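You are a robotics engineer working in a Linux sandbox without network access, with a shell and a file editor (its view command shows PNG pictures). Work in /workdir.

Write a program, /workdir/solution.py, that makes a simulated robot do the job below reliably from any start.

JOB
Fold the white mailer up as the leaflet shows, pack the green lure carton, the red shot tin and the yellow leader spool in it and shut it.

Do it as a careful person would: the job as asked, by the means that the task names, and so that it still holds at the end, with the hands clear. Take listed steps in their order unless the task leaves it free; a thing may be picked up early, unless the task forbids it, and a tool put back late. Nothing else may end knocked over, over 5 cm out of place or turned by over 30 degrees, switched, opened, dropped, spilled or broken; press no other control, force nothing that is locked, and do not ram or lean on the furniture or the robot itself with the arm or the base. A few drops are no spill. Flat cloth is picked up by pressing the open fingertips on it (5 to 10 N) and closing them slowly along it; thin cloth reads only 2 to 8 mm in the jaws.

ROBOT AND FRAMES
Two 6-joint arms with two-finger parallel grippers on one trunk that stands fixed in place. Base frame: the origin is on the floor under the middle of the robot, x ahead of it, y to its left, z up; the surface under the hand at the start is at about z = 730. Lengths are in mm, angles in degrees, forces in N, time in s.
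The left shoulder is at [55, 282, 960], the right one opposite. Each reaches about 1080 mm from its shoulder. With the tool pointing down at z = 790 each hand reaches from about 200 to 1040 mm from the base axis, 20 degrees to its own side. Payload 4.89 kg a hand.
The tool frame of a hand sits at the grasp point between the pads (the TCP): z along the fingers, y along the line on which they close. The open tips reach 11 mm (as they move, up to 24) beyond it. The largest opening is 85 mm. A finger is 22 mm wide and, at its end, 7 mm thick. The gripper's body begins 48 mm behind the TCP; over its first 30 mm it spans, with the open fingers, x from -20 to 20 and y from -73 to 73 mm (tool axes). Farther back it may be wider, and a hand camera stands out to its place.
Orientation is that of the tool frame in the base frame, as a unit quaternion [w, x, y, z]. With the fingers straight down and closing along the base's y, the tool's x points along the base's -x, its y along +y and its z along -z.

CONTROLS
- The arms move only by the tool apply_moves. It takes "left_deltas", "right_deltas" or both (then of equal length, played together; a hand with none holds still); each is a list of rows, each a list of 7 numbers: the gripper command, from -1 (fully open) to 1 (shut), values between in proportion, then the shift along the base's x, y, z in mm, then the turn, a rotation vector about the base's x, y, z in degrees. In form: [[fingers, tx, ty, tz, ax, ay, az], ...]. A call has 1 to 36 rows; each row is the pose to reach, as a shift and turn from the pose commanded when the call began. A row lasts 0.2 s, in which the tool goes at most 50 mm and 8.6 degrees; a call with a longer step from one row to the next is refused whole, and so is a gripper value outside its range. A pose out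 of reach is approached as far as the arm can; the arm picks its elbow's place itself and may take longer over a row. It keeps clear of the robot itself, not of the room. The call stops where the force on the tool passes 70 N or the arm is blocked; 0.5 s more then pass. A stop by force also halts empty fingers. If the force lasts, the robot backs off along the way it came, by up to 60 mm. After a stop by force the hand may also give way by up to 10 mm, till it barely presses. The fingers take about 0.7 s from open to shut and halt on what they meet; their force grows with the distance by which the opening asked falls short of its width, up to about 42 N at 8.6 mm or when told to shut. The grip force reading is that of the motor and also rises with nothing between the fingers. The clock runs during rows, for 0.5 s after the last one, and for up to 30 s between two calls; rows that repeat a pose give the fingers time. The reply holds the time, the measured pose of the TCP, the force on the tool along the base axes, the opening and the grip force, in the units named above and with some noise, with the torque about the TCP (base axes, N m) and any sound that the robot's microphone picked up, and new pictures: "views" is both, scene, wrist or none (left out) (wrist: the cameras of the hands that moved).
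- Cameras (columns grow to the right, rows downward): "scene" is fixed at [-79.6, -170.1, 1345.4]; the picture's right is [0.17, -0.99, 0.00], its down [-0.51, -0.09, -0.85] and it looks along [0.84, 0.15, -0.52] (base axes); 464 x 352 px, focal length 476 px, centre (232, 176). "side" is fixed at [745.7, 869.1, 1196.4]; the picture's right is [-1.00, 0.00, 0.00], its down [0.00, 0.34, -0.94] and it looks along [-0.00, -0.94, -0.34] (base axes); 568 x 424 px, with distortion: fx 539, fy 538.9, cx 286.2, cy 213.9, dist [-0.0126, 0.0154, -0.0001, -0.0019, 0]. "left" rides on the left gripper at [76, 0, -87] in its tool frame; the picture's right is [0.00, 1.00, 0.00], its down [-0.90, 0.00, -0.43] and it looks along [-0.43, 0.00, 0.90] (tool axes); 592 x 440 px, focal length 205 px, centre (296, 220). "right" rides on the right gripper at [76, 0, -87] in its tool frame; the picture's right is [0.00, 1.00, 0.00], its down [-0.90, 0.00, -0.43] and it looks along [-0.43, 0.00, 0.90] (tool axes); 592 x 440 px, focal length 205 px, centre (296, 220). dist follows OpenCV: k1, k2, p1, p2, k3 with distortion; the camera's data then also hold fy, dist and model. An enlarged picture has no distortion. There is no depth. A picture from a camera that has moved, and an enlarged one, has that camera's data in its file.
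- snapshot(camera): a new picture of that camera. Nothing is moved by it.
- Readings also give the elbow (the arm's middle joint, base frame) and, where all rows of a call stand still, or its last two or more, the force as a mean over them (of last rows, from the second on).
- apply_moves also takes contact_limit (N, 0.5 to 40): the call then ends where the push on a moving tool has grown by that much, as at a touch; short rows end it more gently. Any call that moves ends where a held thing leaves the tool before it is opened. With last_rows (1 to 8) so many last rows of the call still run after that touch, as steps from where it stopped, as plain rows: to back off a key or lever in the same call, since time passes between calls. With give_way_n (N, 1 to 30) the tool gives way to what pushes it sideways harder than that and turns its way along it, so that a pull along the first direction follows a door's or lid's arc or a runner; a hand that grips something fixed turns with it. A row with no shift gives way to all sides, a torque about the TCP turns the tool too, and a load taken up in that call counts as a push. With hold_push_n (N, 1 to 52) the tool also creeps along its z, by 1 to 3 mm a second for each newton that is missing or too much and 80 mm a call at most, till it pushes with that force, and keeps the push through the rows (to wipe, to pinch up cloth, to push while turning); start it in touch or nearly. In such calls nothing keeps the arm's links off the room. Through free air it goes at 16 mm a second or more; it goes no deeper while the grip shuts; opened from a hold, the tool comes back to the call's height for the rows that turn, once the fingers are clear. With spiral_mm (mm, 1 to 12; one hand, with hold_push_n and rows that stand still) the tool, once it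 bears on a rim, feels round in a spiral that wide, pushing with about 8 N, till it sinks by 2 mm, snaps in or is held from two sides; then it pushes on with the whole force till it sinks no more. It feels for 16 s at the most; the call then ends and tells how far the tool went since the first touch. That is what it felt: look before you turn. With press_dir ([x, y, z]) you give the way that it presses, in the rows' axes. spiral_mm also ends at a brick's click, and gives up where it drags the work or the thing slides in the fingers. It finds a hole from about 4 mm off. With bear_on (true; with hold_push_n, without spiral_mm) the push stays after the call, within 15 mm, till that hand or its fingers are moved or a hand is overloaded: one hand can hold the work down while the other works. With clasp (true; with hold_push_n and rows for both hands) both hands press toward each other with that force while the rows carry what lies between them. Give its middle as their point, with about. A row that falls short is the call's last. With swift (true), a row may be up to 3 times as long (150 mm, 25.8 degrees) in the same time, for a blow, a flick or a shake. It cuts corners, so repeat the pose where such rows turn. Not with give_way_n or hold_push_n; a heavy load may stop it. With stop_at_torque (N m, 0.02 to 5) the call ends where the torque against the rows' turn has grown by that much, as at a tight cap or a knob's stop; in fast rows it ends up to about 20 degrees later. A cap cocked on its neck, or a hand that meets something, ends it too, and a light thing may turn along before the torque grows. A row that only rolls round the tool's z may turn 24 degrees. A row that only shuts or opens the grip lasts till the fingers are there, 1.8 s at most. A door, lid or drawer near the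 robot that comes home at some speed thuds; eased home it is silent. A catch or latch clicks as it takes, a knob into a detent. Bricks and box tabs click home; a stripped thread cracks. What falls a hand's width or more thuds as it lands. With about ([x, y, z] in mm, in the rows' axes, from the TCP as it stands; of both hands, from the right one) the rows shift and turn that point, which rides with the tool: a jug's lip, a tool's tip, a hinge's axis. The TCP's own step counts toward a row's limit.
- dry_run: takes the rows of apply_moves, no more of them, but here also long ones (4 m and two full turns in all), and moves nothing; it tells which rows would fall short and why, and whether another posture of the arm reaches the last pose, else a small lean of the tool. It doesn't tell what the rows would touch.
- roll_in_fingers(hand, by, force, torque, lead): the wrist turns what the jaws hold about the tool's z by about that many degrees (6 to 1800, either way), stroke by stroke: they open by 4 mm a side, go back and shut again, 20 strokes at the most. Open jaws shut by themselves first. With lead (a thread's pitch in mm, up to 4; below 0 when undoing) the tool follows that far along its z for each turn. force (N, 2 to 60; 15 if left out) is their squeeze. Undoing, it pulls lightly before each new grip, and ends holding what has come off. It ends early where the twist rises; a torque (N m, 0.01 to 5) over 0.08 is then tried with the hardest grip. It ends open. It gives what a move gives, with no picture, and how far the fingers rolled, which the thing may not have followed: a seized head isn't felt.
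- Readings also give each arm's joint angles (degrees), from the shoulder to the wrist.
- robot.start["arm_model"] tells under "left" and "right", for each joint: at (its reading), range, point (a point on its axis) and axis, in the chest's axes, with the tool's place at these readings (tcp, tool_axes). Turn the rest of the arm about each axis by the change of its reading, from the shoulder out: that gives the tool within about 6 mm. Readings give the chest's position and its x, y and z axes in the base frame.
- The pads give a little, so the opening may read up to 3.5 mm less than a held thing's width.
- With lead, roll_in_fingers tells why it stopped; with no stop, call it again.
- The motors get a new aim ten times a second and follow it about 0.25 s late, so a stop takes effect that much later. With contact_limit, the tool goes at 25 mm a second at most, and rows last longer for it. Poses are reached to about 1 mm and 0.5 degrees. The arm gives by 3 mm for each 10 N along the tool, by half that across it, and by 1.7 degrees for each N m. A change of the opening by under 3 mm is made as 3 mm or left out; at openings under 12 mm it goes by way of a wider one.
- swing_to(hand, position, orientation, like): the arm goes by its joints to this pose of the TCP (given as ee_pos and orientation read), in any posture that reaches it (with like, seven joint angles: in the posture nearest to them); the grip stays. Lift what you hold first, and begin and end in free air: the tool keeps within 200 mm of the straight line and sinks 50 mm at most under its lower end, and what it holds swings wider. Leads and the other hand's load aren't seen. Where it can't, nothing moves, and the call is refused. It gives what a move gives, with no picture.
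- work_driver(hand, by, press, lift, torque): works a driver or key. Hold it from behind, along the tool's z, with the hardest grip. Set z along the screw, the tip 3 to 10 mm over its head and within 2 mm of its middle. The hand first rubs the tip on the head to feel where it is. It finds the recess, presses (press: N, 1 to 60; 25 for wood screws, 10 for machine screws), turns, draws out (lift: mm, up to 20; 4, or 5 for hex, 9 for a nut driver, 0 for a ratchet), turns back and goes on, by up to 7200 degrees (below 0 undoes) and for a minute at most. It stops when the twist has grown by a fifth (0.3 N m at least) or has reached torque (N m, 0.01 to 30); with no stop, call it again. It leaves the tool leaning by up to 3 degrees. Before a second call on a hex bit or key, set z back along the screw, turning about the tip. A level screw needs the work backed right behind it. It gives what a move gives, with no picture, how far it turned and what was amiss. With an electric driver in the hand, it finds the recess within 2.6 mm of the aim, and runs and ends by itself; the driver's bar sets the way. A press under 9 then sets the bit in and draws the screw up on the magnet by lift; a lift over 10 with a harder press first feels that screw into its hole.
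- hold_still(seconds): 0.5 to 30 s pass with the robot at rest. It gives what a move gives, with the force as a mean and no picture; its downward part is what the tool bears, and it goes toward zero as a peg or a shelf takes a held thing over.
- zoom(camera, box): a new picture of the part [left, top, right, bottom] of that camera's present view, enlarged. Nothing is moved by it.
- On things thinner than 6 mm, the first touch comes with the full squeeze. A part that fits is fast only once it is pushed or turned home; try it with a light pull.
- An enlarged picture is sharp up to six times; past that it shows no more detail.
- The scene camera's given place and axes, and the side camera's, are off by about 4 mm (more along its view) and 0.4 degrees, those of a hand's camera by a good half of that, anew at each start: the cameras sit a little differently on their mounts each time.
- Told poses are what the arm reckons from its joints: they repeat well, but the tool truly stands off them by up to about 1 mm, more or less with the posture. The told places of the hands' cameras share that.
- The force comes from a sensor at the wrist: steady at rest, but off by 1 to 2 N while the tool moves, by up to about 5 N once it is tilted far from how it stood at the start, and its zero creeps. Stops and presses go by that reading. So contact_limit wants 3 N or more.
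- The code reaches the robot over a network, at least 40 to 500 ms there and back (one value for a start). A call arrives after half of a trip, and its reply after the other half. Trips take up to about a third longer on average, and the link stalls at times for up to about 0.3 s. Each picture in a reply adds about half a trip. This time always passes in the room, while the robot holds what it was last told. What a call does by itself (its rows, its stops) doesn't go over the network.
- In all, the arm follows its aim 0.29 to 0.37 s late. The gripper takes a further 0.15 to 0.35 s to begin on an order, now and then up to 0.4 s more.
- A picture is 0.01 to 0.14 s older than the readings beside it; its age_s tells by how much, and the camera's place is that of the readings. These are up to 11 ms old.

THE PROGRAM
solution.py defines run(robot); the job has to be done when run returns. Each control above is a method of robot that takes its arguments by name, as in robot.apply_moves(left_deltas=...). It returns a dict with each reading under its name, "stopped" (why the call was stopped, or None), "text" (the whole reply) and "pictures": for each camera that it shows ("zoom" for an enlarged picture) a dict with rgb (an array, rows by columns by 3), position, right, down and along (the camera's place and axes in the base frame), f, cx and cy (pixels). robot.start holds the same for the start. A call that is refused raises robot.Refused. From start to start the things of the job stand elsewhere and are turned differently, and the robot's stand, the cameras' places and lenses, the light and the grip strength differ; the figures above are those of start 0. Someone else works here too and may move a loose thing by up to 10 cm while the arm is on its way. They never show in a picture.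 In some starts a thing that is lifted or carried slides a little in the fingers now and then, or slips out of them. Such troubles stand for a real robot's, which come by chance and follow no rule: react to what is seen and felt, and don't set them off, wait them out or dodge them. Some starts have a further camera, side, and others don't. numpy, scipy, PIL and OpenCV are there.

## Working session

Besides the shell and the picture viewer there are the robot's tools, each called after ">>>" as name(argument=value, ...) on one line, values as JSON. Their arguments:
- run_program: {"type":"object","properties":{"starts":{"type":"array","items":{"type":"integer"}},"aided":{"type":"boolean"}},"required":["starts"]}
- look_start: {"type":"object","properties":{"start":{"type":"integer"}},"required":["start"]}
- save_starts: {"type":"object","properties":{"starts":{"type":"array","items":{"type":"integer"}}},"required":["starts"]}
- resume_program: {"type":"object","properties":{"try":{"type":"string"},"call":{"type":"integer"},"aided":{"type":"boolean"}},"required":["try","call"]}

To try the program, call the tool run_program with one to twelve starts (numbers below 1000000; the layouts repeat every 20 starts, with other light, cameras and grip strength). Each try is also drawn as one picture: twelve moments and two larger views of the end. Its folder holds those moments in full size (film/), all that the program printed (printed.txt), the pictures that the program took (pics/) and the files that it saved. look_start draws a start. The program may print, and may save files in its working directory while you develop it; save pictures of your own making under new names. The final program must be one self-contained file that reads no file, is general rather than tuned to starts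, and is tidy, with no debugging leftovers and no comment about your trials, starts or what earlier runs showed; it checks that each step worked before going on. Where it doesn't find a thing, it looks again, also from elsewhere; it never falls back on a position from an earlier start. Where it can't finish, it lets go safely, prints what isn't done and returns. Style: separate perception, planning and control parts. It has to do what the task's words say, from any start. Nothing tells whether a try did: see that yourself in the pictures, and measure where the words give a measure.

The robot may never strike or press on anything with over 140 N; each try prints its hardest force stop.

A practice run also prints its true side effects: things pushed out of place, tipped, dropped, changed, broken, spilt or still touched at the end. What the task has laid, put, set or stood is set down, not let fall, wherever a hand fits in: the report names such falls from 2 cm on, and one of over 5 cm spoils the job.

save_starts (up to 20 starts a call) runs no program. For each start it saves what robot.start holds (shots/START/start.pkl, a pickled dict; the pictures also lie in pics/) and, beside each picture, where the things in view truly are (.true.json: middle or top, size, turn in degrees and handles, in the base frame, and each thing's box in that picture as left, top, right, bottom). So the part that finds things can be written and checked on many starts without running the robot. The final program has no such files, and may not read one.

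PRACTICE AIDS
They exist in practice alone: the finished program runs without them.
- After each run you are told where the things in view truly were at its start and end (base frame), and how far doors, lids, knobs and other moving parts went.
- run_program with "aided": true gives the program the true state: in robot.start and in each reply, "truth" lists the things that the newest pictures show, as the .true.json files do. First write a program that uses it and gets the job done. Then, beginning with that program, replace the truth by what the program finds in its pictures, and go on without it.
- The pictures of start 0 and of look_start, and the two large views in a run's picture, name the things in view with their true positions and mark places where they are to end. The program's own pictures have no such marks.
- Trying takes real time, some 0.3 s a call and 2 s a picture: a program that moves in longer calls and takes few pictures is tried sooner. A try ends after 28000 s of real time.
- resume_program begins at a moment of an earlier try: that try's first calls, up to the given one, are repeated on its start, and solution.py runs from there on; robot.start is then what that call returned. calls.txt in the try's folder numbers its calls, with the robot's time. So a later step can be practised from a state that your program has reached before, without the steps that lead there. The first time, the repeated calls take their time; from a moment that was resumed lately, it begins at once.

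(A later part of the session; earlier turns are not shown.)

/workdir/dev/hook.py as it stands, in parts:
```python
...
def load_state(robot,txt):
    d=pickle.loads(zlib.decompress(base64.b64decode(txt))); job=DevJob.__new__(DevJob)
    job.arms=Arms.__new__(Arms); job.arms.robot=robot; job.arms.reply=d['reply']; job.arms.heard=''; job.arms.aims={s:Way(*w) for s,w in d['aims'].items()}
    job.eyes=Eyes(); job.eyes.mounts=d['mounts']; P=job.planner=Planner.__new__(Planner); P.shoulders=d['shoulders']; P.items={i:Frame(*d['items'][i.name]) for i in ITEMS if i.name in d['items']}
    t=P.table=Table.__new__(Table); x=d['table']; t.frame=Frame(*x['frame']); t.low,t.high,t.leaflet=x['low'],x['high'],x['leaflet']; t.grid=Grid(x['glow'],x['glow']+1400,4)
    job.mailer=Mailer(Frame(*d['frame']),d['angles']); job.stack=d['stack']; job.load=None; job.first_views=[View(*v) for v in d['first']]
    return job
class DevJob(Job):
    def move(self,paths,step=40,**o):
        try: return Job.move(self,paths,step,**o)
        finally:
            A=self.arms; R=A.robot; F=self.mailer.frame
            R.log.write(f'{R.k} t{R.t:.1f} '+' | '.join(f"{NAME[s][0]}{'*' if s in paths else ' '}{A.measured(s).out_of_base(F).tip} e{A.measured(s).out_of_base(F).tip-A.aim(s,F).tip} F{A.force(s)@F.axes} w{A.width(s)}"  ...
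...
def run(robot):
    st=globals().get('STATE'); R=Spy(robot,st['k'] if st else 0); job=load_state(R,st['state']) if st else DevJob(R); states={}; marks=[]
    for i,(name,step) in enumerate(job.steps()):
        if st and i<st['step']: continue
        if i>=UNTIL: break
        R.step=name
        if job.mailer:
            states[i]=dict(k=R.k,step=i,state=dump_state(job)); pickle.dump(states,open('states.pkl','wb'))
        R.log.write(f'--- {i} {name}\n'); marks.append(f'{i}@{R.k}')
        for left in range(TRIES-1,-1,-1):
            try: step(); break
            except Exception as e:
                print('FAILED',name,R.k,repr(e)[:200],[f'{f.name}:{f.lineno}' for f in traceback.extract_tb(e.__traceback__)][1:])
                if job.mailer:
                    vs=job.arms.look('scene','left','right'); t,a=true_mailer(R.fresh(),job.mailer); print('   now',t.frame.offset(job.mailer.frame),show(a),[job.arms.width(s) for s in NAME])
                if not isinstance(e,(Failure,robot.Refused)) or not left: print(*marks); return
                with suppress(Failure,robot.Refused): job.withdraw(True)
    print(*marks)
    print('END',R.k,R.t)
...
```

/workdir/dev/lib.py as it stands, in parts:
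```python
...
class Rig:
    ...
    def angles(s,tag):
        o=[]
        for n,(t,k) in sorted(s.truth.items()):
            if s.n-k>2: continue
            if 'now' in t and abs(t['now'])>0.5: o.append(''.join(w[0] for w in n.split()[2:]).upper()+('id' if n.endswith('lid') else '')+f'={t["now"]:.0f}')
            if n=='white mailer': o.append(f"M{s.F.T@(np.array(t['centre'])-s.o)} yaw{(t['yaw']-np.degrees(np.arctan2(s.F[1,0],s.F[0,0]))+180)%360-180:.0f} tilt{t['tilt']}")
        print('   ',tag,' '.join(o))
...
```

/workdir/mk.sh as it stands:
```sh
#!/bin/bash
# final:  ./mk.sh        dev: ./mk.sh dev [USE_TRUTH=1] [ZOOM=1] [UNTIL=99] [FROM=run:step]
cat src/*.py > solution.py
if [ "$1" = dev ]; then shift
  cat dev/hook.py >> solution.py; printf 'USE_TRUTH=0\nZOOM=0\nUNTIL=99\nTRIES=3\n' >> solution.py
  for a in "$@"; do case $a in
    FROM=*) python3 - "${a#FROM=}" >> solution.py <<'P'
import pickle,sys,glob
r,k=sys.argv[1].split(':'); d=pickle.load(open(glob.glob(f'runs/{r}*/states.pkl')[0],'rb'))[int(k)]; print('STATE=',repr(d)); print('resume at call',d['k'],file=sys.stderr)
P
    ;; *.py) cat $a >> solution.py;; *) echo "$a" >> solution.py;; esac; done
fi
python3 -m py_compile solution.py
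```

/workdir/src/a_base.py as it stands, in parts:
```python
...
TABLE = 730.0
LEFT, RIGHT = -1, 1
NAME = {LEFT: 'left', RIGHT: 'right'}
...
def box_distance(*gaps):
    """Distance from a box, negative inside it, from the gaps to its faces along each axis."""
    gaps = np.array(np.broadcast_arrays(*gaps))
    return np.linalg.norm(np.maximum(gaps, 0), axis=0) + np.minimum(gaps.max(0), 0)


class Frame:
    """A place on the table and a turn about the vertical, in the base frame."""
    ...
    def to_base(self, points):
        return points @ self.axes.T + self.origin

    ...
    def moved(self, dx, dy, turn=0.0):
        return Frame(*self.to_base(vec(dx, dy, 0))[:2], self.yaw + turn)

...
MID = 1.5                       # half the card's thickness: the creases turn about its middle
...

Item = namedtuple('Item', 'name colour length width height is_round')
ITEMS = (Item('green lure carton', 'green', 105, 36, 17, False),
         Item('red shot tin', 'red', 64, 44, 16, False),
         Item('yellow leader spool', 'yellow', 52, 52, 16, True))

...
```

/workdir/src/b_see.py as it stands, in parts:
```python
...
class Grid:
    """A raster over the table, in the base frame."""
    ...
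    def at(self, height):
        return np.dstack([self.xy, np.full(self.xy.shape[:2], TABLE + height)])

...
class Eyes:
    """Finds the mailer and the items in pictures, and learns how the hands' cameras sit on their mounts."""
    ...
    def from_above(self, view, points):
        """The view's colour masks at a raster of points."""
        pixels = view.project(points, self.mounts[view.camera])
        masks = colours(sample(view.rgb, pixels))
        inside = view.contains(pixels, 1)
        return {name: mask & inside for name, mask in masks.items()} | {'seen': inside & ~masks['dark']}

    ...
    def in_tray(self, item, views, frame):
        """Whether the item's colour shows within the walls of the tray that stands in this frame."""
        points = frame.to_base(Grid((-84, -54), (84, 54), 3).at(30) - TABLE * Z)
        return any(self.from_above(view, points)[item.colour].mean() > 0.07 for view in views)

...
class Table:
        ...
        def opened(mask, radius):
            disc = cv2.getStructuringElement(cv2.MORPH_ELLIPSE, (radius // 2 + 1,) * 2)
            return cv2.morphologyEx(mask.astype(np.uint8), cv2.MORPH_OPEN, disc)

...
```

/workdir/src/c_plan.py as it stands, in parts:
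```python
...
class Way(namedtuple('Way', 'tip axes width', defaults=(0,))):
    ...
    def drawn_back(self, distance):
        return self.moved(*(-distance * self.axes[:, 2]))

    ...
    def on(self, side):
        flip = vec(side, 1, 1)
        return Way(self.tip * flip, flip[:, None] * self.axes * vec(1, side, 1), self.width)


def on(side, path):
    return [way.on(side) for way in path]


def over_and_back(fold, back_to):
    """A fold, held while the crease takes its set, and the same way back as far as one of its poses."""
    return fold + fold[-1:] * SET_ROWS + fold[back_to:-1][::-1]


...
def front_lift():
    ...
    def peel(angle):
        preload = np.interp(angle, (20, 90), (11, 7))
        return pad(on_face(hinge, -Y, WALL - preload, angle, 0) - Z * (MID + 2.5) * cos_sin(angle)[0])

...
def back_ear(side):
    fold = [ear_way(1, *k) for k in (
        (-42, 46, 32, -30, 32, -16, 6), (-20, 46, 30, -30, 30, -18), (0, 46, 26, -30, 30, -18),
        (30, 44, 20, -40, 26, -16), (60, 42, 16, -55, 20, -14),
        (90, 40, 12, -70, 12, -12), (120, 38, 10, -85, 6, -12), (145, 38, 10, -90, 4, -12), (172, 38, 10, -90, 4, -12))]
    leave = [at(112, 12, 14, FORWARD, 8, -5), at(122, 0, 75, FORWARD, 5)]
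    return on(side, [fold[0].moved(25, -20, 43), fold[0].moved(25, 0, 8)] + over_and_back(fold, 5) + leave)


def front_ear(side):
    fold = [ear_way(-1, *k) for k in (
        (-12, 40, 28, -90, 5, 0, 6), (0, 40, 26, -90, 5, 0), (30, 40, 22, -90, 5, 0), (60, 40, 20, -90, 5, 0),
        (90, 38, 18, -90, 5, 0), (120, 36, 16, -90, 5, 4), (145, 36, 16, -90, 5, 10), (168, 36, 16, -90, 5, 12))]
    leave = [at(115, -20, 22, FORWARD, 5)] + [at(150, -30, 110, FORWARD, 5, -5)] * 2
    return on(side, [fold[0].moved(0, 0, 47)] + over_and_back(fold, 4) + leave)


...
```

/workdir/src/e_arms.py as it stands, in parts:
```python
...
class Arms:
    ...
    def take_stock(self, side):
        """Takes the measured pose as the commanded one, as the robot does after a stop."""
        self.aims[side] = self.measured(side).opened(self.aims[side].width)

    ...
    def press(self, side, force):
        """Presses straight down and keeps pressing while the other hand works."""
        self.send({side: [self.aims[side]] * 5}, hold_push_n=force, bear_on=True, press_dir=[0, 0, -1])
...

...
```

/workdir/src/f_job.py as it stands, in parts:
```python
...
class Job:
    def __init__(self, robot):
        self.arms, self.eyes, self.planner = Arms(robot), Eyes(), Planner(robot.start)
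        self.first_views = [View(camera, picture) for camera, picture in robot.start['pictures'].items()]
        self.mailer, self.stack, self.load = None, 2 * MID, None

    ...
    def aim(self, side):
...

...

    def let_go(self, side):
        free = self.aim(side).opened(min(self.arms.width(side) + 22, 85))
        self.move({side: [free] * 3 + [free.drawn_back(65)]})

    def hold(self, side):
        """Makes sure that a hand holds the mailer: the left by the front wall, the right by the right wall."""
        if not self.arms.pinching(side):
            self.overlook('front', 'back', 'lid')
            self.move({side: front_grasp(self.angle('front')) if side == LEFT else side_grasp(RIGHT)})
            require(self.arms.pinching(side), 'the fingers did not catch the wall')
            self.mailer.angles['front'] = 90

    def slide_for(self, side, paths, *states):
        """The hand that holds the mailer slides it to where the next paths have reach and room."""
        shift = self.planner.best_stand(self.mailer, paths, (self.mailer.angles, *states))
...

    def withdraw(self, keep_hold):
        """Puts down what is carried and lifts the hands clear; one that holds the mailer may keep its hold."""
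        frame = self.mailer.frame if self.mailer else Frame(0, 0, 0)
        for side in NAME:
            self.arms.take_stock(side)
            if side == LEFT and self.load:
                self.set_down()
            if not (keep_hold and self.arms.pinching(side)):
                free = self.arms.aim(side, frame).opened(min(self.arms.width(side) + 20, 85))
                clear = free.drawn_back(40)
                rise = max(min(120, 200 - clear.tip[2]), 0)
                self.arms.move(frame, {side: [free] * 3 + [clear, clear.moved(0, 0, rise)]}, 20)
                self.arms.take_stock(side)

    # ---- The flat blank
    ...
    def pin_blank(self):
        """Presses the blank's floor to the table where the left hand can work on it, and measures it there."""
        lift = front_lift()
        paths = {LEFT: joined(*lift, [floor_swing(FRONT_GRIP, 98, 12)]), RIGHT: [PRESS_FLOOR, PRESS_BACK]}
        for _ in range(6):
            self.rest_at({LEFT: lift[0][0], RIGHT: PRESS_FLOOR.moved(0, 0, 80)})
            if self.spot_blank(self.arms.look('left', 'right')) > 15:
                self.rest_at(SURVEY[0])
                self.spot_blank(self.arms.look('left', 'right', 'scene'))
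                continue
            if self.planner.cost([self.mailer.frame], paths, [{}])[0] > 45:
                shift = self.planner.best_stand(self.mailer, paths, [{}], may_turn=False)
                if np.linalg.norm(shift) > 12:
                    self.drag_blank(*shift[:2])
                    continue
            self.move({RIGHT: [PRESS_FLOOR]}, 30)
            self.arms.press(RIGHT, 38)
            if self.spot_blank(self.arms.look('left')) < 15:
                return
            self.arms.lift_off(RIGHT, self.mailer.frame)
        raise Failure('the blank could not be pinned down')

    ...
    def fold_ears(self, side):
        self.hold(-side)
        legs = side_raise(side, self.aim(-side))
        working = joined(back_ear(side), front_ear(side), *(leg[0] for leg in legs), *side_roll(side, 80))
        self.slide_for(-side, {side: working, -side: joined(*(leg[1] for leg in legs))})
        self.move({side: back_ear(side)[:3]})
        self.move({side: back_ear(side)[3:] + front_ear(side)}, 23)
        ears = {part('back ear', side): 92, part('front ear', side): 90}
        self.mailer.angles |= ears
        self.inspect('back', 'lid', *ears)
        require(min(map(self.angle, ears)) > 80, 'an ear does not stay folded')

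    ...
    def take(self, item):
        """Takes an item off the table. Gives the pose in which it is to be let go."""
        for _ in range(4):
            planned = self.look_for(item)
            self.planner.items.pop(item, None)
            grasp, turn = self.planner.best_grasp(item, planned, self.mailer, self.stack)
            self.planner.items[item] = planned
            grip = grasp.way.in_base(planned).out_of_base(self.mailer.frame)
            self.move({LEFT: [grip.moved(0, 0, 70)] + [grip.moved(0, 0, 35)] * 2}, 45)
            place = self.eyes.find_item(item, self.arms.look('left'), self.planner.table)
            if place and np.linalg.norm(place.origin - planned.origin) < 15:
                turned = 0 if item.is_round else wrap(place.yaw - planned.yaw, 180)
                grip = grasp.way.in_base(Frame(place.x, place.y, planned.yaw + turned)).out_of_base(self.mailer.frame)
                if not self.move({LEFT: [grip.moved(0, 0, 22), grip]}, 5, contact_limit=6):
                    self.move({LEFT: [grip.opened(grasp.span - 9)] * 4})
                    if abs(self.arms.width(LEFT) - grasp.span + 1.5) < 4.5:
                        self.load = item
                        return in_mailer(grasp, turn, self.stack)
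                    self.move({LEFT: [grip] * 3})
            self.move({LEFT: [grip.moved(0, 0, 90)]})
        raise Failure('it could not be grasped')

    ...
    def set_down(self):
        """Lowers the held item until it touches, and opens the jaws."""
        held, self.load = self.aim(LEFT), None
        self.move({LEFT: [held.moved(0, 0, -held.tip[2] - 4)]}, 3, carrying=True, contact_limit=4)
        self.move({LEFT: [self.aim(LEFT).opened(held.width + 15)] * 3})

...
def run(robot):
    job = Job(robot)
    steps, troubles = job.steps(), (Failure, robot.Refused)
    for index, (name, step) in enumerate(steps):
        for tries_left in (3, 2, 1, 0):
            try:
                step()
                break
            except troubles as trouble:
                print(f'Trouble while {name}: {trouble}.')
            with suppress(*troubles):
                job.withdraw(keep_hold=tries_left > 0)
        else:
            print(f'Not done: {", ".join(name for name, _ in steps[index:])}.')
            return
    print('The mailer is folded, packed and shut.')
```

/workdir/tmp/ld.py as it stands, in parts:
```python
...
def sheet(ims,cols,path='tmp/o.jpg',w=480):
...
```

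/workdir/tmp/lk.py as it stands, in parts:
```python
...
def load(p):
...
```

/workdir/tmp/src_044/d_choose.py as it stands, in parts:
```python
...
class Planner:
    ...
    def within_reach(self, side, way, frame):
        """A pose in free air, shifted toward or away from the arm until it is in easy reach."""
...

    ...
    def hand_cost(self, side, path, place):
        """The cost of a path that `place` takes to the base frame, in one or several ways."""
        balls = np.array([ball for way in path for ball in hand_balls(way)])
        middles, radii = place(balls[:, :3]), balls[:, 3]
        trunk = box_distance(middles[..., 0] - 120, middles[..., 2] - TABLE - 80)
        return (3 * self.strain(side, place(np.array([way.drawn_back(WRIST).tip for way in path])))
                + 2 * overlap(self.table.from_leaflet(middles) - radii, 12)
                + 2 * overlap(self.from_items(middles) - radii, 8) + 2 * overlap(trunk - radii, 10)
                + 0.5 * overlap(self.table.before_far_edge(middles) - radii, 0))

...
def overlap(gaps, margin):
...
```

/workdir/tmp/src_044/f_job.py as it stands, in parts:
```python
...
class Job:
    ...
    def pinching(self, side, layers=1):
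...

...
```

```bash
cd /workdir
ls runs/047_start6/pics | tail -60 | head -30 | tr '\n' ' '; echo; ls runs/044_start4/*.pkl runs/044_start12/*.pkl | tr '\n' ' '; cat tmp/t5.py
```

```text
146_left.json 146_left.png 147_right.json 147_right.png 148_scene.json 148_scene.png 150_left.json 150_left.png 151_right.json 151_right.png 152_scene.json 152_scene.png 154_left.json 154_left.png 155_right.json 155_right.png 156_scene.json 156_scene.png 158_left.json 158_left.png 159_right.json 159_right.png 160_scene.json 160_scene.png 162_left.json 162_left.png 163_right.json 163_right.png 164_scene.json 164_scene.png 
runs/044_start12/look027.pkl runs/044_start12/look040.pkl runs/044_start12/look048.pkl runs/044_start12/look061.pkl runs/044_start12/look069.pkl runs/044_start12/look081.pkl runs/044_start12/look087.pkl runs/044_start12/look096.pkl runs/044_start12/look108.pkl runs/044_start12/look120.pkl runs/044_start12/look127.pkl runs/044_start12/look142.pkl runs/044_start12/look149.pkl runs/044_start12/look157.pkl runs/044_start12/states.pkl runs/044_start4/look027.pkl runs/044_start4/look040.pkl runs/044_start4/look048.pkl runs/044_start4/look062.pkl runs/044_start4/look070.pkl runs/044_start4/look081.pkl runs/044_start4/look087.pkl runs/044_start4/look096.pkl runs/044_start4/look108.pkl runs/044_start4/look120.pkl runs/044_start4/look127.pkl runs/044_start4/look142.pkl runs/044_start4/look149.pkl runs/044_start4/look157.pkl runs/044_start4/states.pkl exec(open('tmp/ld.py').read())
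def flat(legs): return [w for l in legs for w in l]
def stages():
    up={'front':90,'back':86,'lid':-37,'left back ear':-29,'right back ear':-29}
    r=up|{'right back ear':90,'right front ear':90,'right outer':90,'right top':90,'right inner':90}
    full=r|{'left back ear':90,'left front ear':90,'left outer':90,'left top':90,'left inner':90}
    def sidework(sd):
        legs=side_raise(sd,FRONT_GRIP if sd==RIGHT else holding_side(RIGHT)); return back_ear(sd)+front_ear(sd)+flat(l[0] for l in legs)+flat(side_roll(sd,75)), flat(l[1] for l in legs)
    a,b=sidework(RIGHT); c,d=sidework(LEFT)
    return [('back',{'front':90,'back':41},{LEFT:[leaned(FRONT_GRIP,25),FRONT_GRIP],RIGHT:flat(back_fold(41))},[{'front':90,'back':41},up]),
      ('right',up,{RIGHT:a,LEFT:b},[up]),('left',r,{LEFT:c,RIGHT:d},[r]),
      ('close',full,{RIGHT:tuck_grasp(RIGHT,128,60)+[holding_tuck(RIGHT,78)]+flat(wing_fold(RIGHT,78))+BACKSTOP,LEFT:flat(wing_fold(LEFT,85))+tuck_grasp(LEFT,78,40)+flat(tuck_fold())+flat(lid_shut(80,56))},[full])]
def parts(P,F,paths,states):
    o=''
    for sd,path in paths.items():
        B=np.array([b for w in path for b in hand_balls(w)]); M=F.to_base(B[:,:3]); r=B[:,3]
        W=F.to_base(np.array([w.drawn_back(WRIST).tip for w in path]))-P.shoulders[sd]
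        for n,v,lim in (('near',np.linalg.norm(W[:,:2],axis=1).min()-280,15),('far',910-np.linalg.norm(W,axis=1).max(),15),('leaf',(P.table.from_leaflet(M)-r).min(),8),('item',(P.from_items(M)-r).min(),5),('rear',(P.table.before_far_edge(M)-r).min(),-10)):
            if v<lim: o+=f' {NAME[sd][0]}{n}{v:.0f}'
    C=F.to_base(np.vstack([card_points(a) for a in states])); fl=F.to_base(np.insert(PANELS['floor'].outline,2,0,1))
    for n,v,lim in (('citem',P.from_items(C).min(),2),('cleaf',P.table.from_leaflet(C).min(),2),('edge',P.table.inside(fl).min(),8)):
        if v<lim: o+=f' {n}{v:.0f}'
    return o
def setup(i):
    st=pickle.load(open(f'shots/{i}/start.pkl','rb')); th={t['name']:t for t in common.all_truth(i)}; T=true_frame(th.values()); E=Eyes()
    if i in S8: V,_,_=survey(i); H=[v for k,v in V.items() if k[1]!='side' and k[0] in('start','s0','s1')]
    else: H=[View(k,p) for k,p in st['pictures'].items()]
    P=Planner(st); P.table=Table(E,H,T); P.items={it:Frame(*th[it.name]['centre'][:2],th[it.name]['yaw']) for it in ITEMS}
    if i not in S8 and np.any(abs(P.table.high-P.table.low-(745,430))>60): print('   table?',P.table.high-P.table.low)
    return P,T
if __name__=='__main__':
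  for i in map(int,sys.argv[1:]) if sys.argv[1:] else range(20):
    P,T=setup(i); F=T; tb=P.table
    o=f'{i} tab{wrap(tb.frame.yaw-T.yaw):.0f} {tb.low.round()} {tb.high.round()} leaf{np.round(tb.leaflet[1:]) if tb.leaflet else None} A:'+parts(P,T,{LEFT:flat(front_lift())+[floor_swing(FRONT_GRIP,a,12) for a in (30,60,98)],RIGHT:[PRESS_FLOOR,PRESS_BACK]},[{}])+'\n    '
    for n,now,paths,states in stages():
        t=time.time(); mv=P.best_stand(Mailer(F,now),paths,states); F=F.moved(*mv); o+=f' {n}{T.offset(F).round().astype(int)}'+parts(P,F,paths,states)
    print(o,f'{time.time()-t:.1f}s')
```

```bash
cd /workdir; cat > tmp/v4.py <<'E'
exec(open('tmp/lk.py').read().split("if __name__")[0])
import json
E=Eyes(); ims=[]
def share(v,item,frame,h):
    pts=frame.to_base(Grid((-70,-45),(70,45),3).at(h)-TABLE*Z); m=E.from_above(v,pts); return m[item.colour].mean()
for run in ('044_start4','044_start12'):
  for k in (87,96,108,120,127):
    d=load(f'runs/{run}/look{k:03d}.pkl'); E.mounts=d['mounts']
    print(run,k,d['step'],' | '.join(v.camera+' '+' '.join(f'{it.colour[0]}{share(v,it,d["T"].frame,h):.3f}' for it,h in zip(ITEMS,(20,36,52))) for v in d['V'][:2]))
    if k==127: ims+=[v.rgb for v in d['V'][:2]]
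for n in sorted(glob.glob('runs/047_start6/pics/1[23]*_left.png'))[:2]+sorted(glob.glob('runs/047_start6/pics/1[23]*_right.png'))[:1]: print(n); 
ims+=[np.array(Image.open(n).convert('RGB')) for n in sorted(glob.glob('runs/047_start6/pics/13[0-9]_*t.png'))[:2]]
sheet(ims,3,w=500)
E
python3 tmp/v4.py
```

```text
044_start4 87 setting the tray ready left g0.000 r0.000 y0.000 | right g0.000 r0.000 y0.000
044_start4 96 packing the green lure carton left g0.244 r0.000 y0.072 | right g0.152 r0.000 y0.009
044_start4 108 packing the red shot tin left g0.079 r0.363 y0.006 | right g0.046 r0.104 y0.026
044_start4 120 packing the yellow leader spool left g0.050 r0.096 y0.343 | right g0.035 r0.219 y0.246
044_start4 127 folding the wings left g0.000 r0.050 y0.230 | right g0.043 r0.023 y0.239
044_start12 87 setting the tray ready left g0.000 r0.000 y0.000 | right g0.000 r0.000 y0.000
044_start12 96 packing the green lure carton left g0.239 r0.001 y0.079 | right g0.162 r0.000 y0.012
044_start12 108 packing the red shot tin left g0.000 r0.387 y0.027 | right g0.045 r0.114 y0.032
044_start12 120 packing the yellow leader spool left g0.041 r0.110 y0.189 | right g0.032 r0.220 y0.176
044_start12 127 folding the wings left g0.002 r0.034 y0.223 | right g0.038 r0.036 y0.227
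runs/047_start6/pics/122_left.png
runs/047_start6/pics/124_left.png
runs/047_start6/pics/120_right.png
```

View /workdir/tmp/o.jpg

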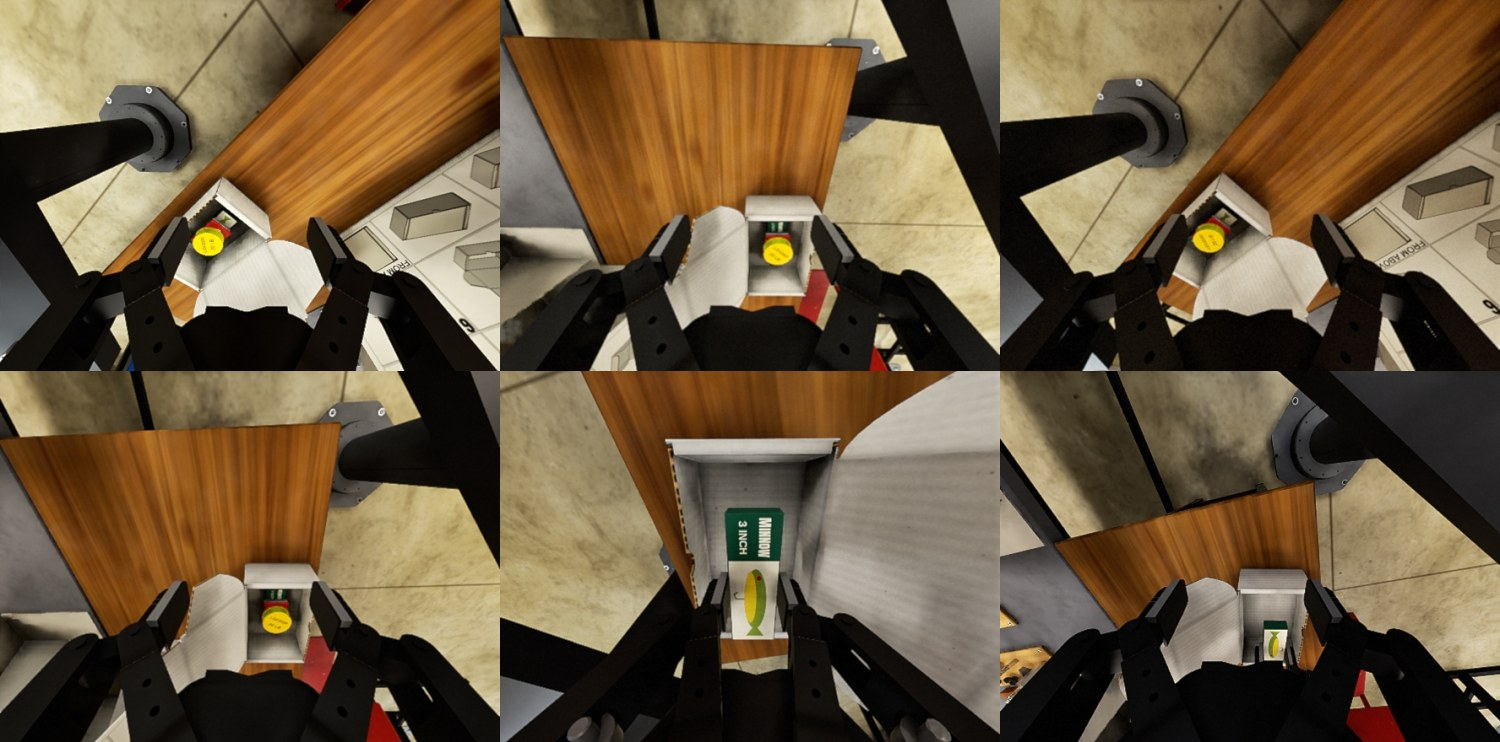

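```bash
cd /workdir; python3 - <<'E'
def sub(p,*pairs):
    s=open(p).read()
    for a,b in pairs:
        assert s.count(a)==1,(p,a,s.count(a))
        s=s.replace(a,b)
    open(p,'w').write(s)
sub('src/a_base.py',("""Item = namedtuple('Item', 'name colour length width height is_round')
ITEMS = (Item('green lure carton', 'green', 105, 36, 17, False),
         Item('red shot tin', 'red', 64, 44, 16, False),
         Item('yellow leader spool', 'yellow', 52, 52, 16, True))""",
"""Item = namedtuple('Item', 'name colour patch length width height is_round')     # patch: least area of its colour
ITEMS = (Item('green lure carton', 'green', 250, 105, 36, 17, False),
         Item('red shot tin', 'red', 700, 64, 44, 16, False),
         Item('yellow leader spool', 'yellow', 1000, 52, 52, 16, True))"""))
sub('src/b_see.py',("""        points = frame.to_base(Grid((-84, -54), (84, 54), 3).at(30) - TABLE * Z)
        return any(self.from_above(view, points)[item.colour].mean() > 0.07 for view in views)""",
"""        grid = Grid((-84, -54), (84, 54), 3)
        points = frame.to_base(grid.at(30) - TABLE * Z)
        return any(self.from_above(view, points)[item.colour].sum() * grid.step ** 2 > item.patch for view in views)"""))
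sub('src/d_choose.py',("box_distance(middles[..., 0] - 120, middles[..., 2] - TABLE - 80)","box_distance(middles[..., 0] - 162, middles[..., 2] - TABLE - 100)"),
 ("2 * overlap(trunk - radii, 10)","3 * overlap(trunk - radii, 10)"))
sub('src/c_plan.py',("(20, 90), (11, 7)","(20, 90), (12, 7.5)"),
 ("(-42, 46, 32, -30, 32, -16, 6)","(-44, 46, 32, -30, 32, -16, 6)"),
 ("""    return on(side, [fold[0].moved(25, -20, 43), fold[0].moved(25, 0, 8)] + over_and_back(fold, 5) + leave)""",
  """    approach = [fold[0].moved(60, -15, 55)] * 3 + [fold[0].moved(50, 4, 14), fold[0].moved(25, 4, 6)]
    return on(side, approach + over_and_back(fold, 5) + leave)"""))
sub('src/f_job.py',
("self.mailer, self.stack, self.load = None, 2 * MID, None","self.mailer, self.stack, self.load, self.grips = None, 2 * MID, None, {}"),
("""        self.move({side: back_ear(side)[:3]})
        self.move({side: back_ear(side)[3:] + front_ear(side)}, 23)""",
"""        self.move({side: back_ear(side)[:4]})
        self.move({side: back_ear(side)[4:] + front_ear(side)}, 23)"""),
("self.arms.press(RIGHT, 38)","self.arms.press(RIGHT, 27)"),
("contact_limit=4)","contact_limit=6)"),
("""    def let_go(self, side):
        free = self.aim(side).opened(min(self.arms.width(side) + 22, 85))
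""","""    def let_go(self, side):
        self.grips.pop(side, None)
        free = self.aim(side).opened(min(self.arms.width(side) + 22, 85))
"""),
("""            self.mailer.angles['front'] = 90

    def slide_for""","""            self.mailer.angles['front'] = 90
        self.grips[side] = self.aim(side)

    def slide_for"""),
("""    def withdraw(self, keep_hold):
        \"\"\"Puts down what is carried and lifts the hands clear; one that holds the mailer may keep its hold.\"\"\"
        frame = self.mailer.frame if self.mailer else Frame(0, 0, 0)
        for side in NAME:
            self.arms.take_stock(side)
            if side == LEFT and self.load:
                self.set_down()
            if not (keep_hold and self.arms.pinching(side)):
                free = self.arms.aim(side, frame).opened(min(self.arms.width(side) + 20, 85))
                clear = free.drawn_back(40)
                rise = max(min(120, 200 - clear.tip[2]), 0)
                self.arms.move(frame, {side: [free] * 3 + [clear, clear.moved(0, 0, rise)]}, 20)
                self.arms.take_stock(side)
""","""    def withdraw(self):
        \"\"\"Puts down what is held, lets go and lifts the hands clear; the one that holds the mailer comes last.\"\"\"
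        frame = self.mailer.frame if self.mailer else Frame(0, 0, 0)
        for side in NAME:
            self.arms.take_stock(side)
        if self.load:
            self.set_down()
        for side in sorted(NAME, key=lambda side: side in self.grips):
            grip, width = self.grips.pop(side, None), self.arms.width(side)
            if grip and self.arms.pinching(side):
                self.move({side: [grip] * 2}, 15)
            free = self.arms.aim(side, frame).opened(min(width + 22, 85) if width > 1.2 else 0)
            clear = free.drawn_back(45)
            high = clear.moved(0, 0, np.clip(200 - clear.tip[2], 0, 120))
            self.arms.move(frame, {side: [free] * 3 + [clear, self.planner.within_reach(side, high, frame)]}, 20)
            self.arms.take_stock(side)
"""),
("""        for tries_left in (3, 2, 1, 0):""","""        for _ in range(4):"""),
("job.withdraw(keep_hold=tries_left > 0)","job.withdraw()"))
sub('dev/hook.py',("job.withdraw(True)","job.withdraw()"),("job.load=None;","job.load=None; job.grips={};"))
E
sed -i 's/tb=P.table/tb=P.table/' tmp/t5.py; python3 tmp/t5.py 18 0 4 2>&1 | cut -c1-300
```

```text
   table? [891.3 433.4]
18 tab29 [-575.  -73.] [316. 360.] leaf[-82. 223.] A: lnear-49 edge-21
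     back[ 74 122  -6] right[ 74 122   0] left[124 202  32] lnear15 close[166 120  23] rrear-40 0.1s
0 tab14 [-597.  -99.] [235. 359.] leaf[-173.  167.] A:
     back[0 0 0] right[-8  0  0] left[-8 -8  4] close[  9 -15   7] 0.1s
4 tab3 [-594. -187.] [235. 286.] leaf[-170.   88.] A:
     back[ 22 -88   0] right[-78 -44  13] citem-4 left[ 65 -33  26] close[-61 -71 -10] rnear15 0.2s
```

```bash
cd /workdir; ./mk.sh dev TRIES=2
```

```text
(no output)
```

>>> run_program(starts=[0,18,3,15], aided=true)

```text
start 0: the program ran to its end; ended at 342 s after 179 calls; force stops 0; side effects: none; picture: runs/049_start0/film.png
truly, at the start (base frame, mm): white mailer middle [574.0, -135.0, 731.0], turned -149.0 degrees; green lure carton middle [860.0, 20.0, 738.0], turned -148.0 degrees; white mailer inside top [576.0, -138.0, 733.0], turned -149.0 degrees; red shot tin middle [820.0, 127.0, 738.0], turned 2.0 degrees; yellow leader spool middle [946.0, 145.0, 738.0], turned 161.0 degrees; white mailer right lid wing middle [573.0, -339.0, 731.0], turned to 0.0 degrees (shut 90.0, open 0.0); white mailer lid middle [663.0, -285.0, 731.0], turned to -0.0 degrees (shut 90.0, open 0.0); white mailer right back ear middle [519.0, -268.0, 731.0], turned to 0.0 degrees (shut 90.0, open 0.0); white mailer tuck flap middle [706.0, -356.0, 731.0], turned to -0.0 degrees (shut 90.0, open 0.0); white mailer back wall middle [619.0, -211.0, 731.0], turned to -0.0 degrees (shut 90.0, open 0.0); white mailer right outer wall middle [466.0, -199.0, 731.0], turned to -0.0 degrees (shut 90.0, open 0.0); white mailer right wall top middle [436.0, -217.0, 731.0], turned to 0.0 degrees (shut 90.0, open 0.0); white mailer left lid wing middle [754.0, -231.0, 731.0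], turned to 0.0 degrees (shut 90.0, open 0.0); white mailer right inner wall middle [407.0, -235.0, 731.0], turned to 0.0 degrees (shut 90.0, open 0.0); white mailer left back ear middle [717.0, -150.0, 731.0], turned to 0.0 degrees (shut 90.0, open 0.0); white mailer left front ear middle [628.0, -2.0, 731.0], turned to -0.0 degrees (shut 90.0, open 0.0)
truly, at the end (base frame, mm): white mailer middle [542.0, -152.0, 731.0], turned -145.0 degrees; green lure carton middle [542.0, -151.0, 741.0], turned -144.0 degrees; white mailer inside top [544.0, -156.0, 733.0], turned -145.0 degrees; red shot tin middle [543.0, -151.0, 758.0], turned 35.0 degrees; yellow leader spool middle [541.0, -152.0, 774.0], turned -164.0 degrees; white mailer left wall top middle [615.0, -100.0, 795.0], turned to 85.0 degrees (shut 90.0, open 0.0); white mailer right wall top middle [468.0, -205.0, 794.0], turned to 91.1 degrees (shut 90.0, open 0.0); white mailer left front ear middle [597.0, -74.0, 762.0], turned to 89.5 degrees (shut 90.0, open 0.0); white mailer left lid wing middle [608.0, -107.0, 770.0], turned to 94.2 degrees (shut 90.0, open 0.0); white mailer left outer wall middle [618.0, -98.0, 763.0], turned to 89.6 degrees (shut 90.0, open 0.0); white mailer left inner wall middle [612.0, -103.0, 764.0], turned to 94.3 degrees (shut 90.0, open 0.0); white mailer right back ear middle [486.0, -230.0, 761.0], turned to 89.5 degrees (shut 90.0, open 0.0); white mailer right outer wall middle [465.0, -206.0, 763.0], turned to 89.6 degrees (shut 90.0, open 0.0); white mailer right lid wing middle [476.0, -199.0, 770.0], turned to 94.0 degrees (shut 90.0, open 0.0); white mailer right inner wall middle [471.0, -202.0, 763.0], turned to 88.2 degrees (shut 90.0, open 0.0); white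 mailer left back ear middle [633.0, -126.0, 761.0], turned to 89.5 degrees (shut 90.0, open 0.0)
truly, parts that move: white mailer right lid wing turns from 90 (shut) to 0 (open) degrees: 0 at the start, 0 to 94.4 on the way, 94 at the end; white mailer lid turns from 90 (shut) to 0 (open) degrees: -0 at the start, -78.1 to 90.5 on the way, 90.5 at the end; white mailer right back ear turns from 90 (shut) to 0 (open) degrees: 0 at the start, -76.2 to 92.4 on the way, 89.5 at the end; white mailer tuck flap turns from 90 (shut) to 0 (open) degrees: -0 at the start, -0 to 111.5 on the way, 89.1 at the end; white mailer back wall turns from 90 (shut) to 0 (open) degrees: -0 at the start, -0.1 to 162.5 on the way, 91.2 at the end; white mailer right outer wall turns from 90 (shut) to 0 (open) degrees: -0 at the start, -0 to 90.5 on the way, 89.6 at the end; white mailer right wall top turns from 90 (shut) to 0 (open) degrees: 0 at the start, -0.1 to 96.1 on the way, 91.1 at the end; white mailer left lid wing turns from 90 (shut) to 0 (open) degrees: 0 at the start, 0 to 94.6 on the way, 94.2 at the end
0@0 1@6 2@17 3@26 4@39 5@48 6@55 7@64 8@73 9@80 10@91 11@108 12@125 13@142 14@156 15@165 16@168
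END 179 341.7

start 18: the program ran to its end; ended at 278 s after 133 calls; force stops 0; side effects: none; picture: runs/049_start18/film.png
truly, at the start (base frame, mm): white mailer middle [362.0, 234.0, 731.0], turned -104.0 degrees; green lure carton middle [320.0, 570.0, 738.0], turned 169.0 degrees; white mailer inside top [366.0, 233.0, 733.0], turned -104.0 degrees; red shot tin middle [433.0, 619.0, 738.0], turned -45.0 degrees; yellow leader spool middle [316.0, 650.0, 738.0], turned 95.0 degrees; white mailer right lid wing middle [507.0, 90.0, 731.0], turned to 0.0 degrees (shut 90.0, open 0.0); white mailer tuck flap middle [612.0, 173.0, 731.0], turned to -0.0 degrees (shut 90.0, open 0.0); white mailer lid middle [532.0, 193.0, 731.0], turned to -0.0 degrees (shut 90.0, open 0.0); white mailer right back ear middle [419.0, 102.0, 731.0], turned to 0.0 degrees (shut 90.0, open 0.0); white mailer back wall middle [448.0, 213.0, 731.0], turned to -0.0 degrees (shut 90.0, open 0.0); white mailer right outer wall middle [332.0, 113.0, 731.0], turned to -0.0 degrees (shut 90.0, open 0.0); white mailer right wall top middle [324.0, 79.0, 731.0], turned to 0.0 degrees (shut 90.0, open 0.0); white mailer right inner wall middle [316.0, 46.0, 731.0], turned to 0.0 degrees (shut 90.0, open 0.0); white mailer left lid wing middle [557.0, 295.0, 731.0], turned to 0.0 degrees (shut 90.0, open 0.0); white mailer left back ear middle [474.0, 325.0, 731.0], turned to 0.0 degrees (shut 90.0, open 0.0); white mailer right front ear middle [251.0, 143.0, 731.0], turned to -0.0 degrees (shut 90.0, open 0.0)
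truly, at the end (base frame, mm): white mailer middle [444.0, 95.0, 731.0], turned -139.0 degrees; green lure carton middle [320.0, 570.0, 738.0], turned 169.0 degrees; white mailer inside top [447.0, 92.0, 733.0], turned -139.0 degrees; red shot tin middle [433.0, 619.0, 738.0], turned -45.0 degrees; yellow leader spool middle [316.0, 650.0, 738.0], turned 95.0 degrees; white mailer right lid wing middle [426.0, -44.0, 837.0], turned to 1.2 degrees (shut 90.0, open 0.0); white mailer right wall top middle [377.0, 35.0, 794.0], turned to 90.5 degrees (shut 90.0, open 0.0); white mailer tuck flap middle [540.0, -14.0, 901.0], turned to 0.6 degrees (shut 90.0, open 0.0); white mailer right back ear middle [398.0, 11.0, 762.0], turned to 89.5 degrees (shut 90.0, open 0.0); white mailer right outer wall middle [374.0, 33.0, 763.0], turned to 89.6 degrees (shut 90.0, open 0.0); white mailer lid middle [505.0, 25.0, 837.0], turned to -38.7 degrees (shut 90.0, open 0.0); white mailer right inner wall middle [379.0, 38.0, 763.0], turned to 88.9 degrees (shut 90.0, open 0.0); white mailer right front ear middle [356.0, 59.0, 762.0], turned to 89.5 degrees (shut 90.0, open 0.0); white mailer back wall middle [482.0, 52.0, 763.0], turned to 89.1 degrees (shut 90.0, open 0.0); leaflet middle [614.0, 592.0, 863.0], turned -90.0 degrees; white mailer front wall middle [407.0, 137.0, 763.0], turned to 89.8 degrees (shut 90.0, open 0.0)
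truly, parts that move: white mailer right lid wing turns from 90 (shut) to 0 (open) degrees: 0 at the start, 0 to 1.3 on the way, 1.2 at the end; white mailer tuck flap turns from 90 (shut) to 0 (open) degrees: -0 at the start, -0 to 1 on the way, 0.6 at the end; white mailer lid turns from 90 (shut) to 0 (open) degrees: -0 at the start, -77.3 to 1.3 on the way, -38.7 at the end; white mailer right back ear turns from 90 (shut) to 0 (open) degrees: 0 at the start, -75.8 to 90.3 on the way, 89.5 at the end; white mailer back wall turns from 90 (shut) to 0 (open) degrees: -0 at the start, -0.1 to 162.4 on the way, 89.1 at the end; white mailer right outer wall turns from 90 (shut) to 0 (open) degrees: -0 at the start, -0 to 90.4 on the way, 89.6 at the end; white mailer right wall top turns from 90 (shut) to 0 (open) degrees: 0 at the start, 0 to 98.7 on the way, 90.5 at the end; white mailer right inner wall turns from 90 (shut) to 0 (open) degrees: 0 at the start, 0 to 100.3 on the way, 88.9 at the end
   !121 left hand out of reach, approached as far as the arm can: row 9 (row 9: joint 6 at its end (1 is at the shoulder); short by 2.0 mm and 4.0 degrees)
FAILED packing the green lure carton 121 Failure('an arm could not follow its path') ['<lambda>:1180', 'pack:1498', 'take:1469', 'move:1651', 'move:1189', 'move:1132']
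   now [ 0.6  0.2 -0.1] li-39 RBE90 ba89 RO90 RT90 RI89 RFE90 fr90 [62.4, 85.2]
   !130 left hand out of reach, approached as far as the arm can: row 9 (row 9: joint 6 at its end (1 is at the shoulder); short by 2.0 mm and 6.0 degrees)
FAILED packing the green lure carton 130 Failure('an arm could not follow its path') ['<lambda>:1180', 'pack:1498', 'take:1469', 'move:1651', 'move:1189', 'move:1132']
   now [ 0.6  0.2 -0.1] li-39 RBE90 ba89 RO90 RT90 RI89 RFE90 fr90 [62.4, 85.2]
0@0 1@6 2@40 3@49 4@65 5@74 6@81 7@90 8@99 9@106 10@117

start 3: the program ran to its end; ended at 349 s after 175 calls; force stops 0; side effects: none; picture: runs/049_start3/film.png
truly, at the start (base frame, mm): white mailer middle [522.0, -180.0, 731.0], turned -142.0 degrees; green lure carton middle [786.0, -27.0, 738.0], turned -70.0 degrees; white mailer inside top [525.0, -183.0, 733.0], turned -142.0 degrees; red shot tin middle [881.0, 87.0, 738.0], turned -104.0 degrees; yellow leader spool middle [731.0, 90.0, 738.0], turned -112.0 degrees; white mailer right lid wing middle [548.0, -382.0, 731.0], turned to 0.0 degrees (shut 90.0, open 0.0); white mailer lid middle [631.0, -316.0, 731.0], turned to -0.0 degrees (shut 90.0, open 0.0); white mailer back wall middle [577.0, -249.0, 731.0], turned to -0.0 degrees (shut 90.0, open 0.0); white mailer right back ear middle [486.0, -319.0, 731.0], turned to 0.0 degrees (shut 90.0, open 0.0); white mailer tuck flap middle [682.0, -381.0, 731.0], turned to -0.0 degrees (shut 90.0, open 0.0); white mailer left lid wing middle [713.0, -251.0, 731.0], turned to 0.0 degrees (shut 90.0, open 0.0); white mailer right outer wall middle [424.0, -258.0, 731.0], turned to -0.0 degrees (shut 90.0, open 0.0); white mailer right wall top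 middle [397.0, -279.0, 731.0], turned to 0.0 degrees (shut 90.0, open 0.0); white mailer left back ear middle [666.0, -176.0, 731.0], turned to 0.0 degrees (shut 90.0, open 0.0); white mailer right inner wall middle [370.0, -301.0, 731.0], turned to 0.0 degrees (shut 90.0, open 0.0); white mailer left outer wall middle [620.0, -102.0, 731.0], turned to -0.0 degrees (shut 90.0, open 0.0)
truly, at the end (base frame, mm): white mailer middle [542.0, -135.0, 731.0], turned -144.0 degrees; green lure carton middle [542.0, -134.0, 741.0], turned -144.0 degrees; white mailer inside top [544.0, -138.0, 733.0], turned -144.0 degrees; red shot tin middle [542.0, -135.0, 758.0], turned -145.0 degrees; yellow leader spool middle [543.0, -133.0, 774.0], turned -76.0 degrees; white mailer left wall top middle [615.0, -81.0, 795.0], turned to 88.7 degrees (shut 90.0, open 0.0); white mailer right wall top middle [469.0, -188.0, 795.0], turned to 89.6 degrees (shut 90.0, open 0.0); white mailer left front ear middle [596.0, -56.0, 762.0], turned to 89.5 degrees (shut 90.0, open 0.0); white mailer left lid wing middle [607.0, -88.0, 769.0], turned to 94.2 degrees (shut 90.0, open 0.0); white mailer left outer wall middle [617.0, -79.0, 763.0], turned to 89.6 degrees (shut 90.0, open 0.0); white mailer left inner wall middle [612.0, -84.0, 764.0], turned to 90.7 degrees (shut 90.0, open 0.0); white mailer right outer wall middle [467.0, -190.0, 763.0], turned to 89.6 degrees (shut 90.0, open 0.0); white mailer right back ear middle [488.0, -213.0, 761.0], turned to 89.5 degrees (shut 90.0, open 0.0); white mailer right lid wing middle [478.0, -183.0, 769.0], turned to 94.0 degrees (shut 90.0, open 0.0); white mailer right inner wall middle [473.0, -186.0, 764.0], turned to 89.7 degrees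 (shut 90.0, open 0.0); white mailer left back ear middle [633.0, -106.0, 761.0], turned to 89.5 degrees (shut 90.0, open 0.0)
truly, parts that move: white mailer right lid wing turns from 90 (shut) to 0 (open) degrees: 0 at the start, 0 to 94.3 on the way, 94 at the end; white mailer lid turns from 90 (shut) to 0 (open) degrees: -0 at the start, -77 to 90.9 on the way, 90.9 at the end; white mailer back wall turns from 90 (shut) to 0 (open) degrees: -0 at the start, -0.1 to 161.9 on the way, 91.1 at the end; white mailer right back ear turns from 90 (shut) to 0 (open) degrees: 0 at the start, -73.6 to 91.3 on the way, 89.5 at the end; white mailer tuck flap turns from 90 (shut) to 0 (open) degrees: -0 at the start, -0.3 to 103.9 on the way, 88.7 at the end; white mailer left lid wing turns from 90 (shut) to 0 (open) degrees: 0 at the start, 0 to 94.6 on the way, 94.2 at the end; white mailer right outer wall turns from 90 (shut) to 0 (open) degrees: -0 at the start, -0 to 90.4 on the way, 89.6 at the end; white mailer right wall top turns from 90 (shut) to 0 (open) degrees: 0 at the start, -0.1 to 93.2 on the way, 89.6 at the end
   look57 reckon[-0.6  0.3 -0.2] | vision[-1.8 -0.5 -0.5] fr90(90) ba103(88) li42(nan) a0.62
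   look62 reckon[ 0.  -1.3 -0.1] | vision[-0.9 -1.  -0.3] li40(-37) a0.67
   look69 reckon[-1.  -1.3 -0.3] | vision[-0.8 -0.6 -0.3] ba91(88) li-39(nan) LBE92(91) LFE92(91) a0.85
   look152 reckon[0. 0. 0.] | vision[-3.  -2.5 -1. ] LW96(94) a0.80
   look167 reckon[0.6 0.3 0.6] | vision[-0.4 -5.8 -0. ] li6(6) a0.59
   look175 reckon[-0.4 -5.6 -0.2] | vision[-0.7 -0.5 -0.1] li90(nan) a0.90
0@0 1@6 2@17 3@26 4@38 5@47 6@54 7@63 8@69 9@76 10@87 11@104 12@121 13@138 14@152 15@161 16@164
END 175 348.3

start 15: the program ran to its end; ended at 384 s after 173 calls; force stops 0; side effects: none; picture: runs/049_start15/film.png
truly, at the start (base frame, mm): white mailer middle [605.0, -158.0, 731.0], turned -129.0 degrees; green lure carton middle [818.0, 83.0, 738.0], turned -118.0 degrees; white mailer inside top [608.0, -160.0, 733.0], turned -129.0 degrees; red shot tin middle [981.0, 131.0, 738.0], turned 88.0 degrees; yellow leader spool middle [861.0, 208.0, 738.0], turned 68.0 degrees; white mailer back wall middle [674.0, -213.0, 731.0], turned to -0.0 degrees (shut 90.0, open 0.0); white mailer lid middle [742.0, -266.0, 731.0], turned to -0.0 degrees (shut 90.0, open 0.0); white mailer right back ear middle [601.0, -302.0, 731.0], turned to 0.0 degrees (shut 90.0, open 0.0); white mailer right lid wing middle [676.0, -349.0, 731.0], turned to 0.0 degrees (shut 90.0, open 0.0); white mailer right outer wall middle [527.0, -256.0, 731.0], turned to -0.0 degrees (shut 90.0, open 0.0); white mailer tuck flap middle [806.0, -318.0, 731.0], turned to -0.0 degrees (shut 90.0, open 0.0); white mailer left back ear middle [745.0, -122.0, 731.0], turned to 0.0 degrees (shut 90.0, open 0.0); white mailer left lid wing middle [807.0, -184.0, 731.0], turned to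 0.0 degrees (shut 90.0, open 0.0); white mailer right wall top middle [506.0, -283.0, 731.0], turned to 0.0 degrees (shut 90.0, open 0.0); white mailer right inner wall middle [484.0, -310.0, 731.0], turned to 0.0 degrees (shut 90.0, open 0.0); white mailer left outer wall middle [683.0, -60.0, 731.0], turned to -0.0 degrees (shut 90.0, open 0.0)
truly, at the end (base frame, mm): white mailer middle [562.0, -114.0, 731.0], turned -136.0 degrees; green lure carton middle [564.0, -113.0, 741.0], turned -136.0 degrees; white mailer inside top [565.0, -117.0, 733.0], turned -136.0 degrees; red shot tin middle [564.0, -114.0, 758.0], turned 50.0 degrees; yellow leader spool middle [565.0, -114.0, 774.0], turned 111.0 degrees; white mailer left wall top middle [627.0, -51.0, 795.0], turned to 87.6 degrees (shut 90.0, open 0.0); white mailer right wall top middle [498.0, -177.0, 794.0], turned to 91.3 degrees (shut 90.0, open 0.0); white mailer left front ear middle [605.0, -29.0, 762.0], turned to 89.5 degrees (shut 90.0, open 0.0); white mailer left outer wall middle [629.0, -49.0, 763.0], turned to 89.6 degrees (shut 90.0, open 0.0); white mailer left lid wing middle [621.0, -59.0, 769.0], turned to 94.1 degrees (shut 90.0, open 0.0); white mailer left inner wall middle [624.0, -54.0, 764.0], turned to 91.7 degrees (shut 90.0, open 0.0); white mailer right outer wall middle [495.0, -179.0, 763.0], turned to 89.6 degrees (shut 90.0, open 0.0); white mailer right back ear middle [519.0, -199.0, 761.0], turned to 89.5 degrees (shut 90.0, open 0.0); white mailer right lid wing middle [505.0, -171.0, 769.0], turned to 94.0 degrees (shut 90.0, open 0.0); white mailer right inner wall middle [500.0, -174.0, 763.0], turned to 88.0 degrees (shut 90.0, open 0.0); white mailer left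 back ear middle [649.0, -74.0, 761.0], turned to 89.5 degrees (shut 90.0, open 0.0)
truly, parts that move: white mailer back wall turns from 90 (shut) to 0 (open) degrees: -0 at the start, -0.1 to 161.2 on the way, 90.9 at the end; white mailer lid turns from 90 (shut) to 0 (open) degrees: -0 at the start, -76.3 to 91.5 on the way, 91.5 at the end; white mailer right back ear turns from 90 (shut) to 0 (open) degrees: 0 at the start, -71.5 to 92.4 on the way, 89.5 at the end; white mailer right lid wing turns from 90 (shut) to 0 (open) degrees: 0 at the start, 0 to 94.2 on the way, 94 at the end; white mailer right outer wall turns from 90 (shut) to 0 (open) degrees: -0 at the start, -0 to 90.5 on the way, 89.6 at the end; white mailer tuck flap turns from 90 (shut) to 0 (open) degrees: -0 at the start, -0.3 to 105.8 on the way, 88.1 at the end; white mailer left back ear turns from 90 (shut) to 0 (open) degrees: 0 at the start, -71.5 to 91.1 on the way, 89.5 at the end; white mailer left lid wing turns from 90 (shut) to 0 (open) degrees: 0 at the start, 0 to 94.4 on the way, 94.1 at the end
   look150 reckon[0. 0. 0.] | vision[-2.2 -2.5 -1. ] LW97(94) a0.83
0@0 1@6 2@17 3@26 4@41 5@47 6@54 7@63 8@69 9@77 10@85 11@102 12@119 13@136 14@150 15@159 16@162
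END 173 383.1
```

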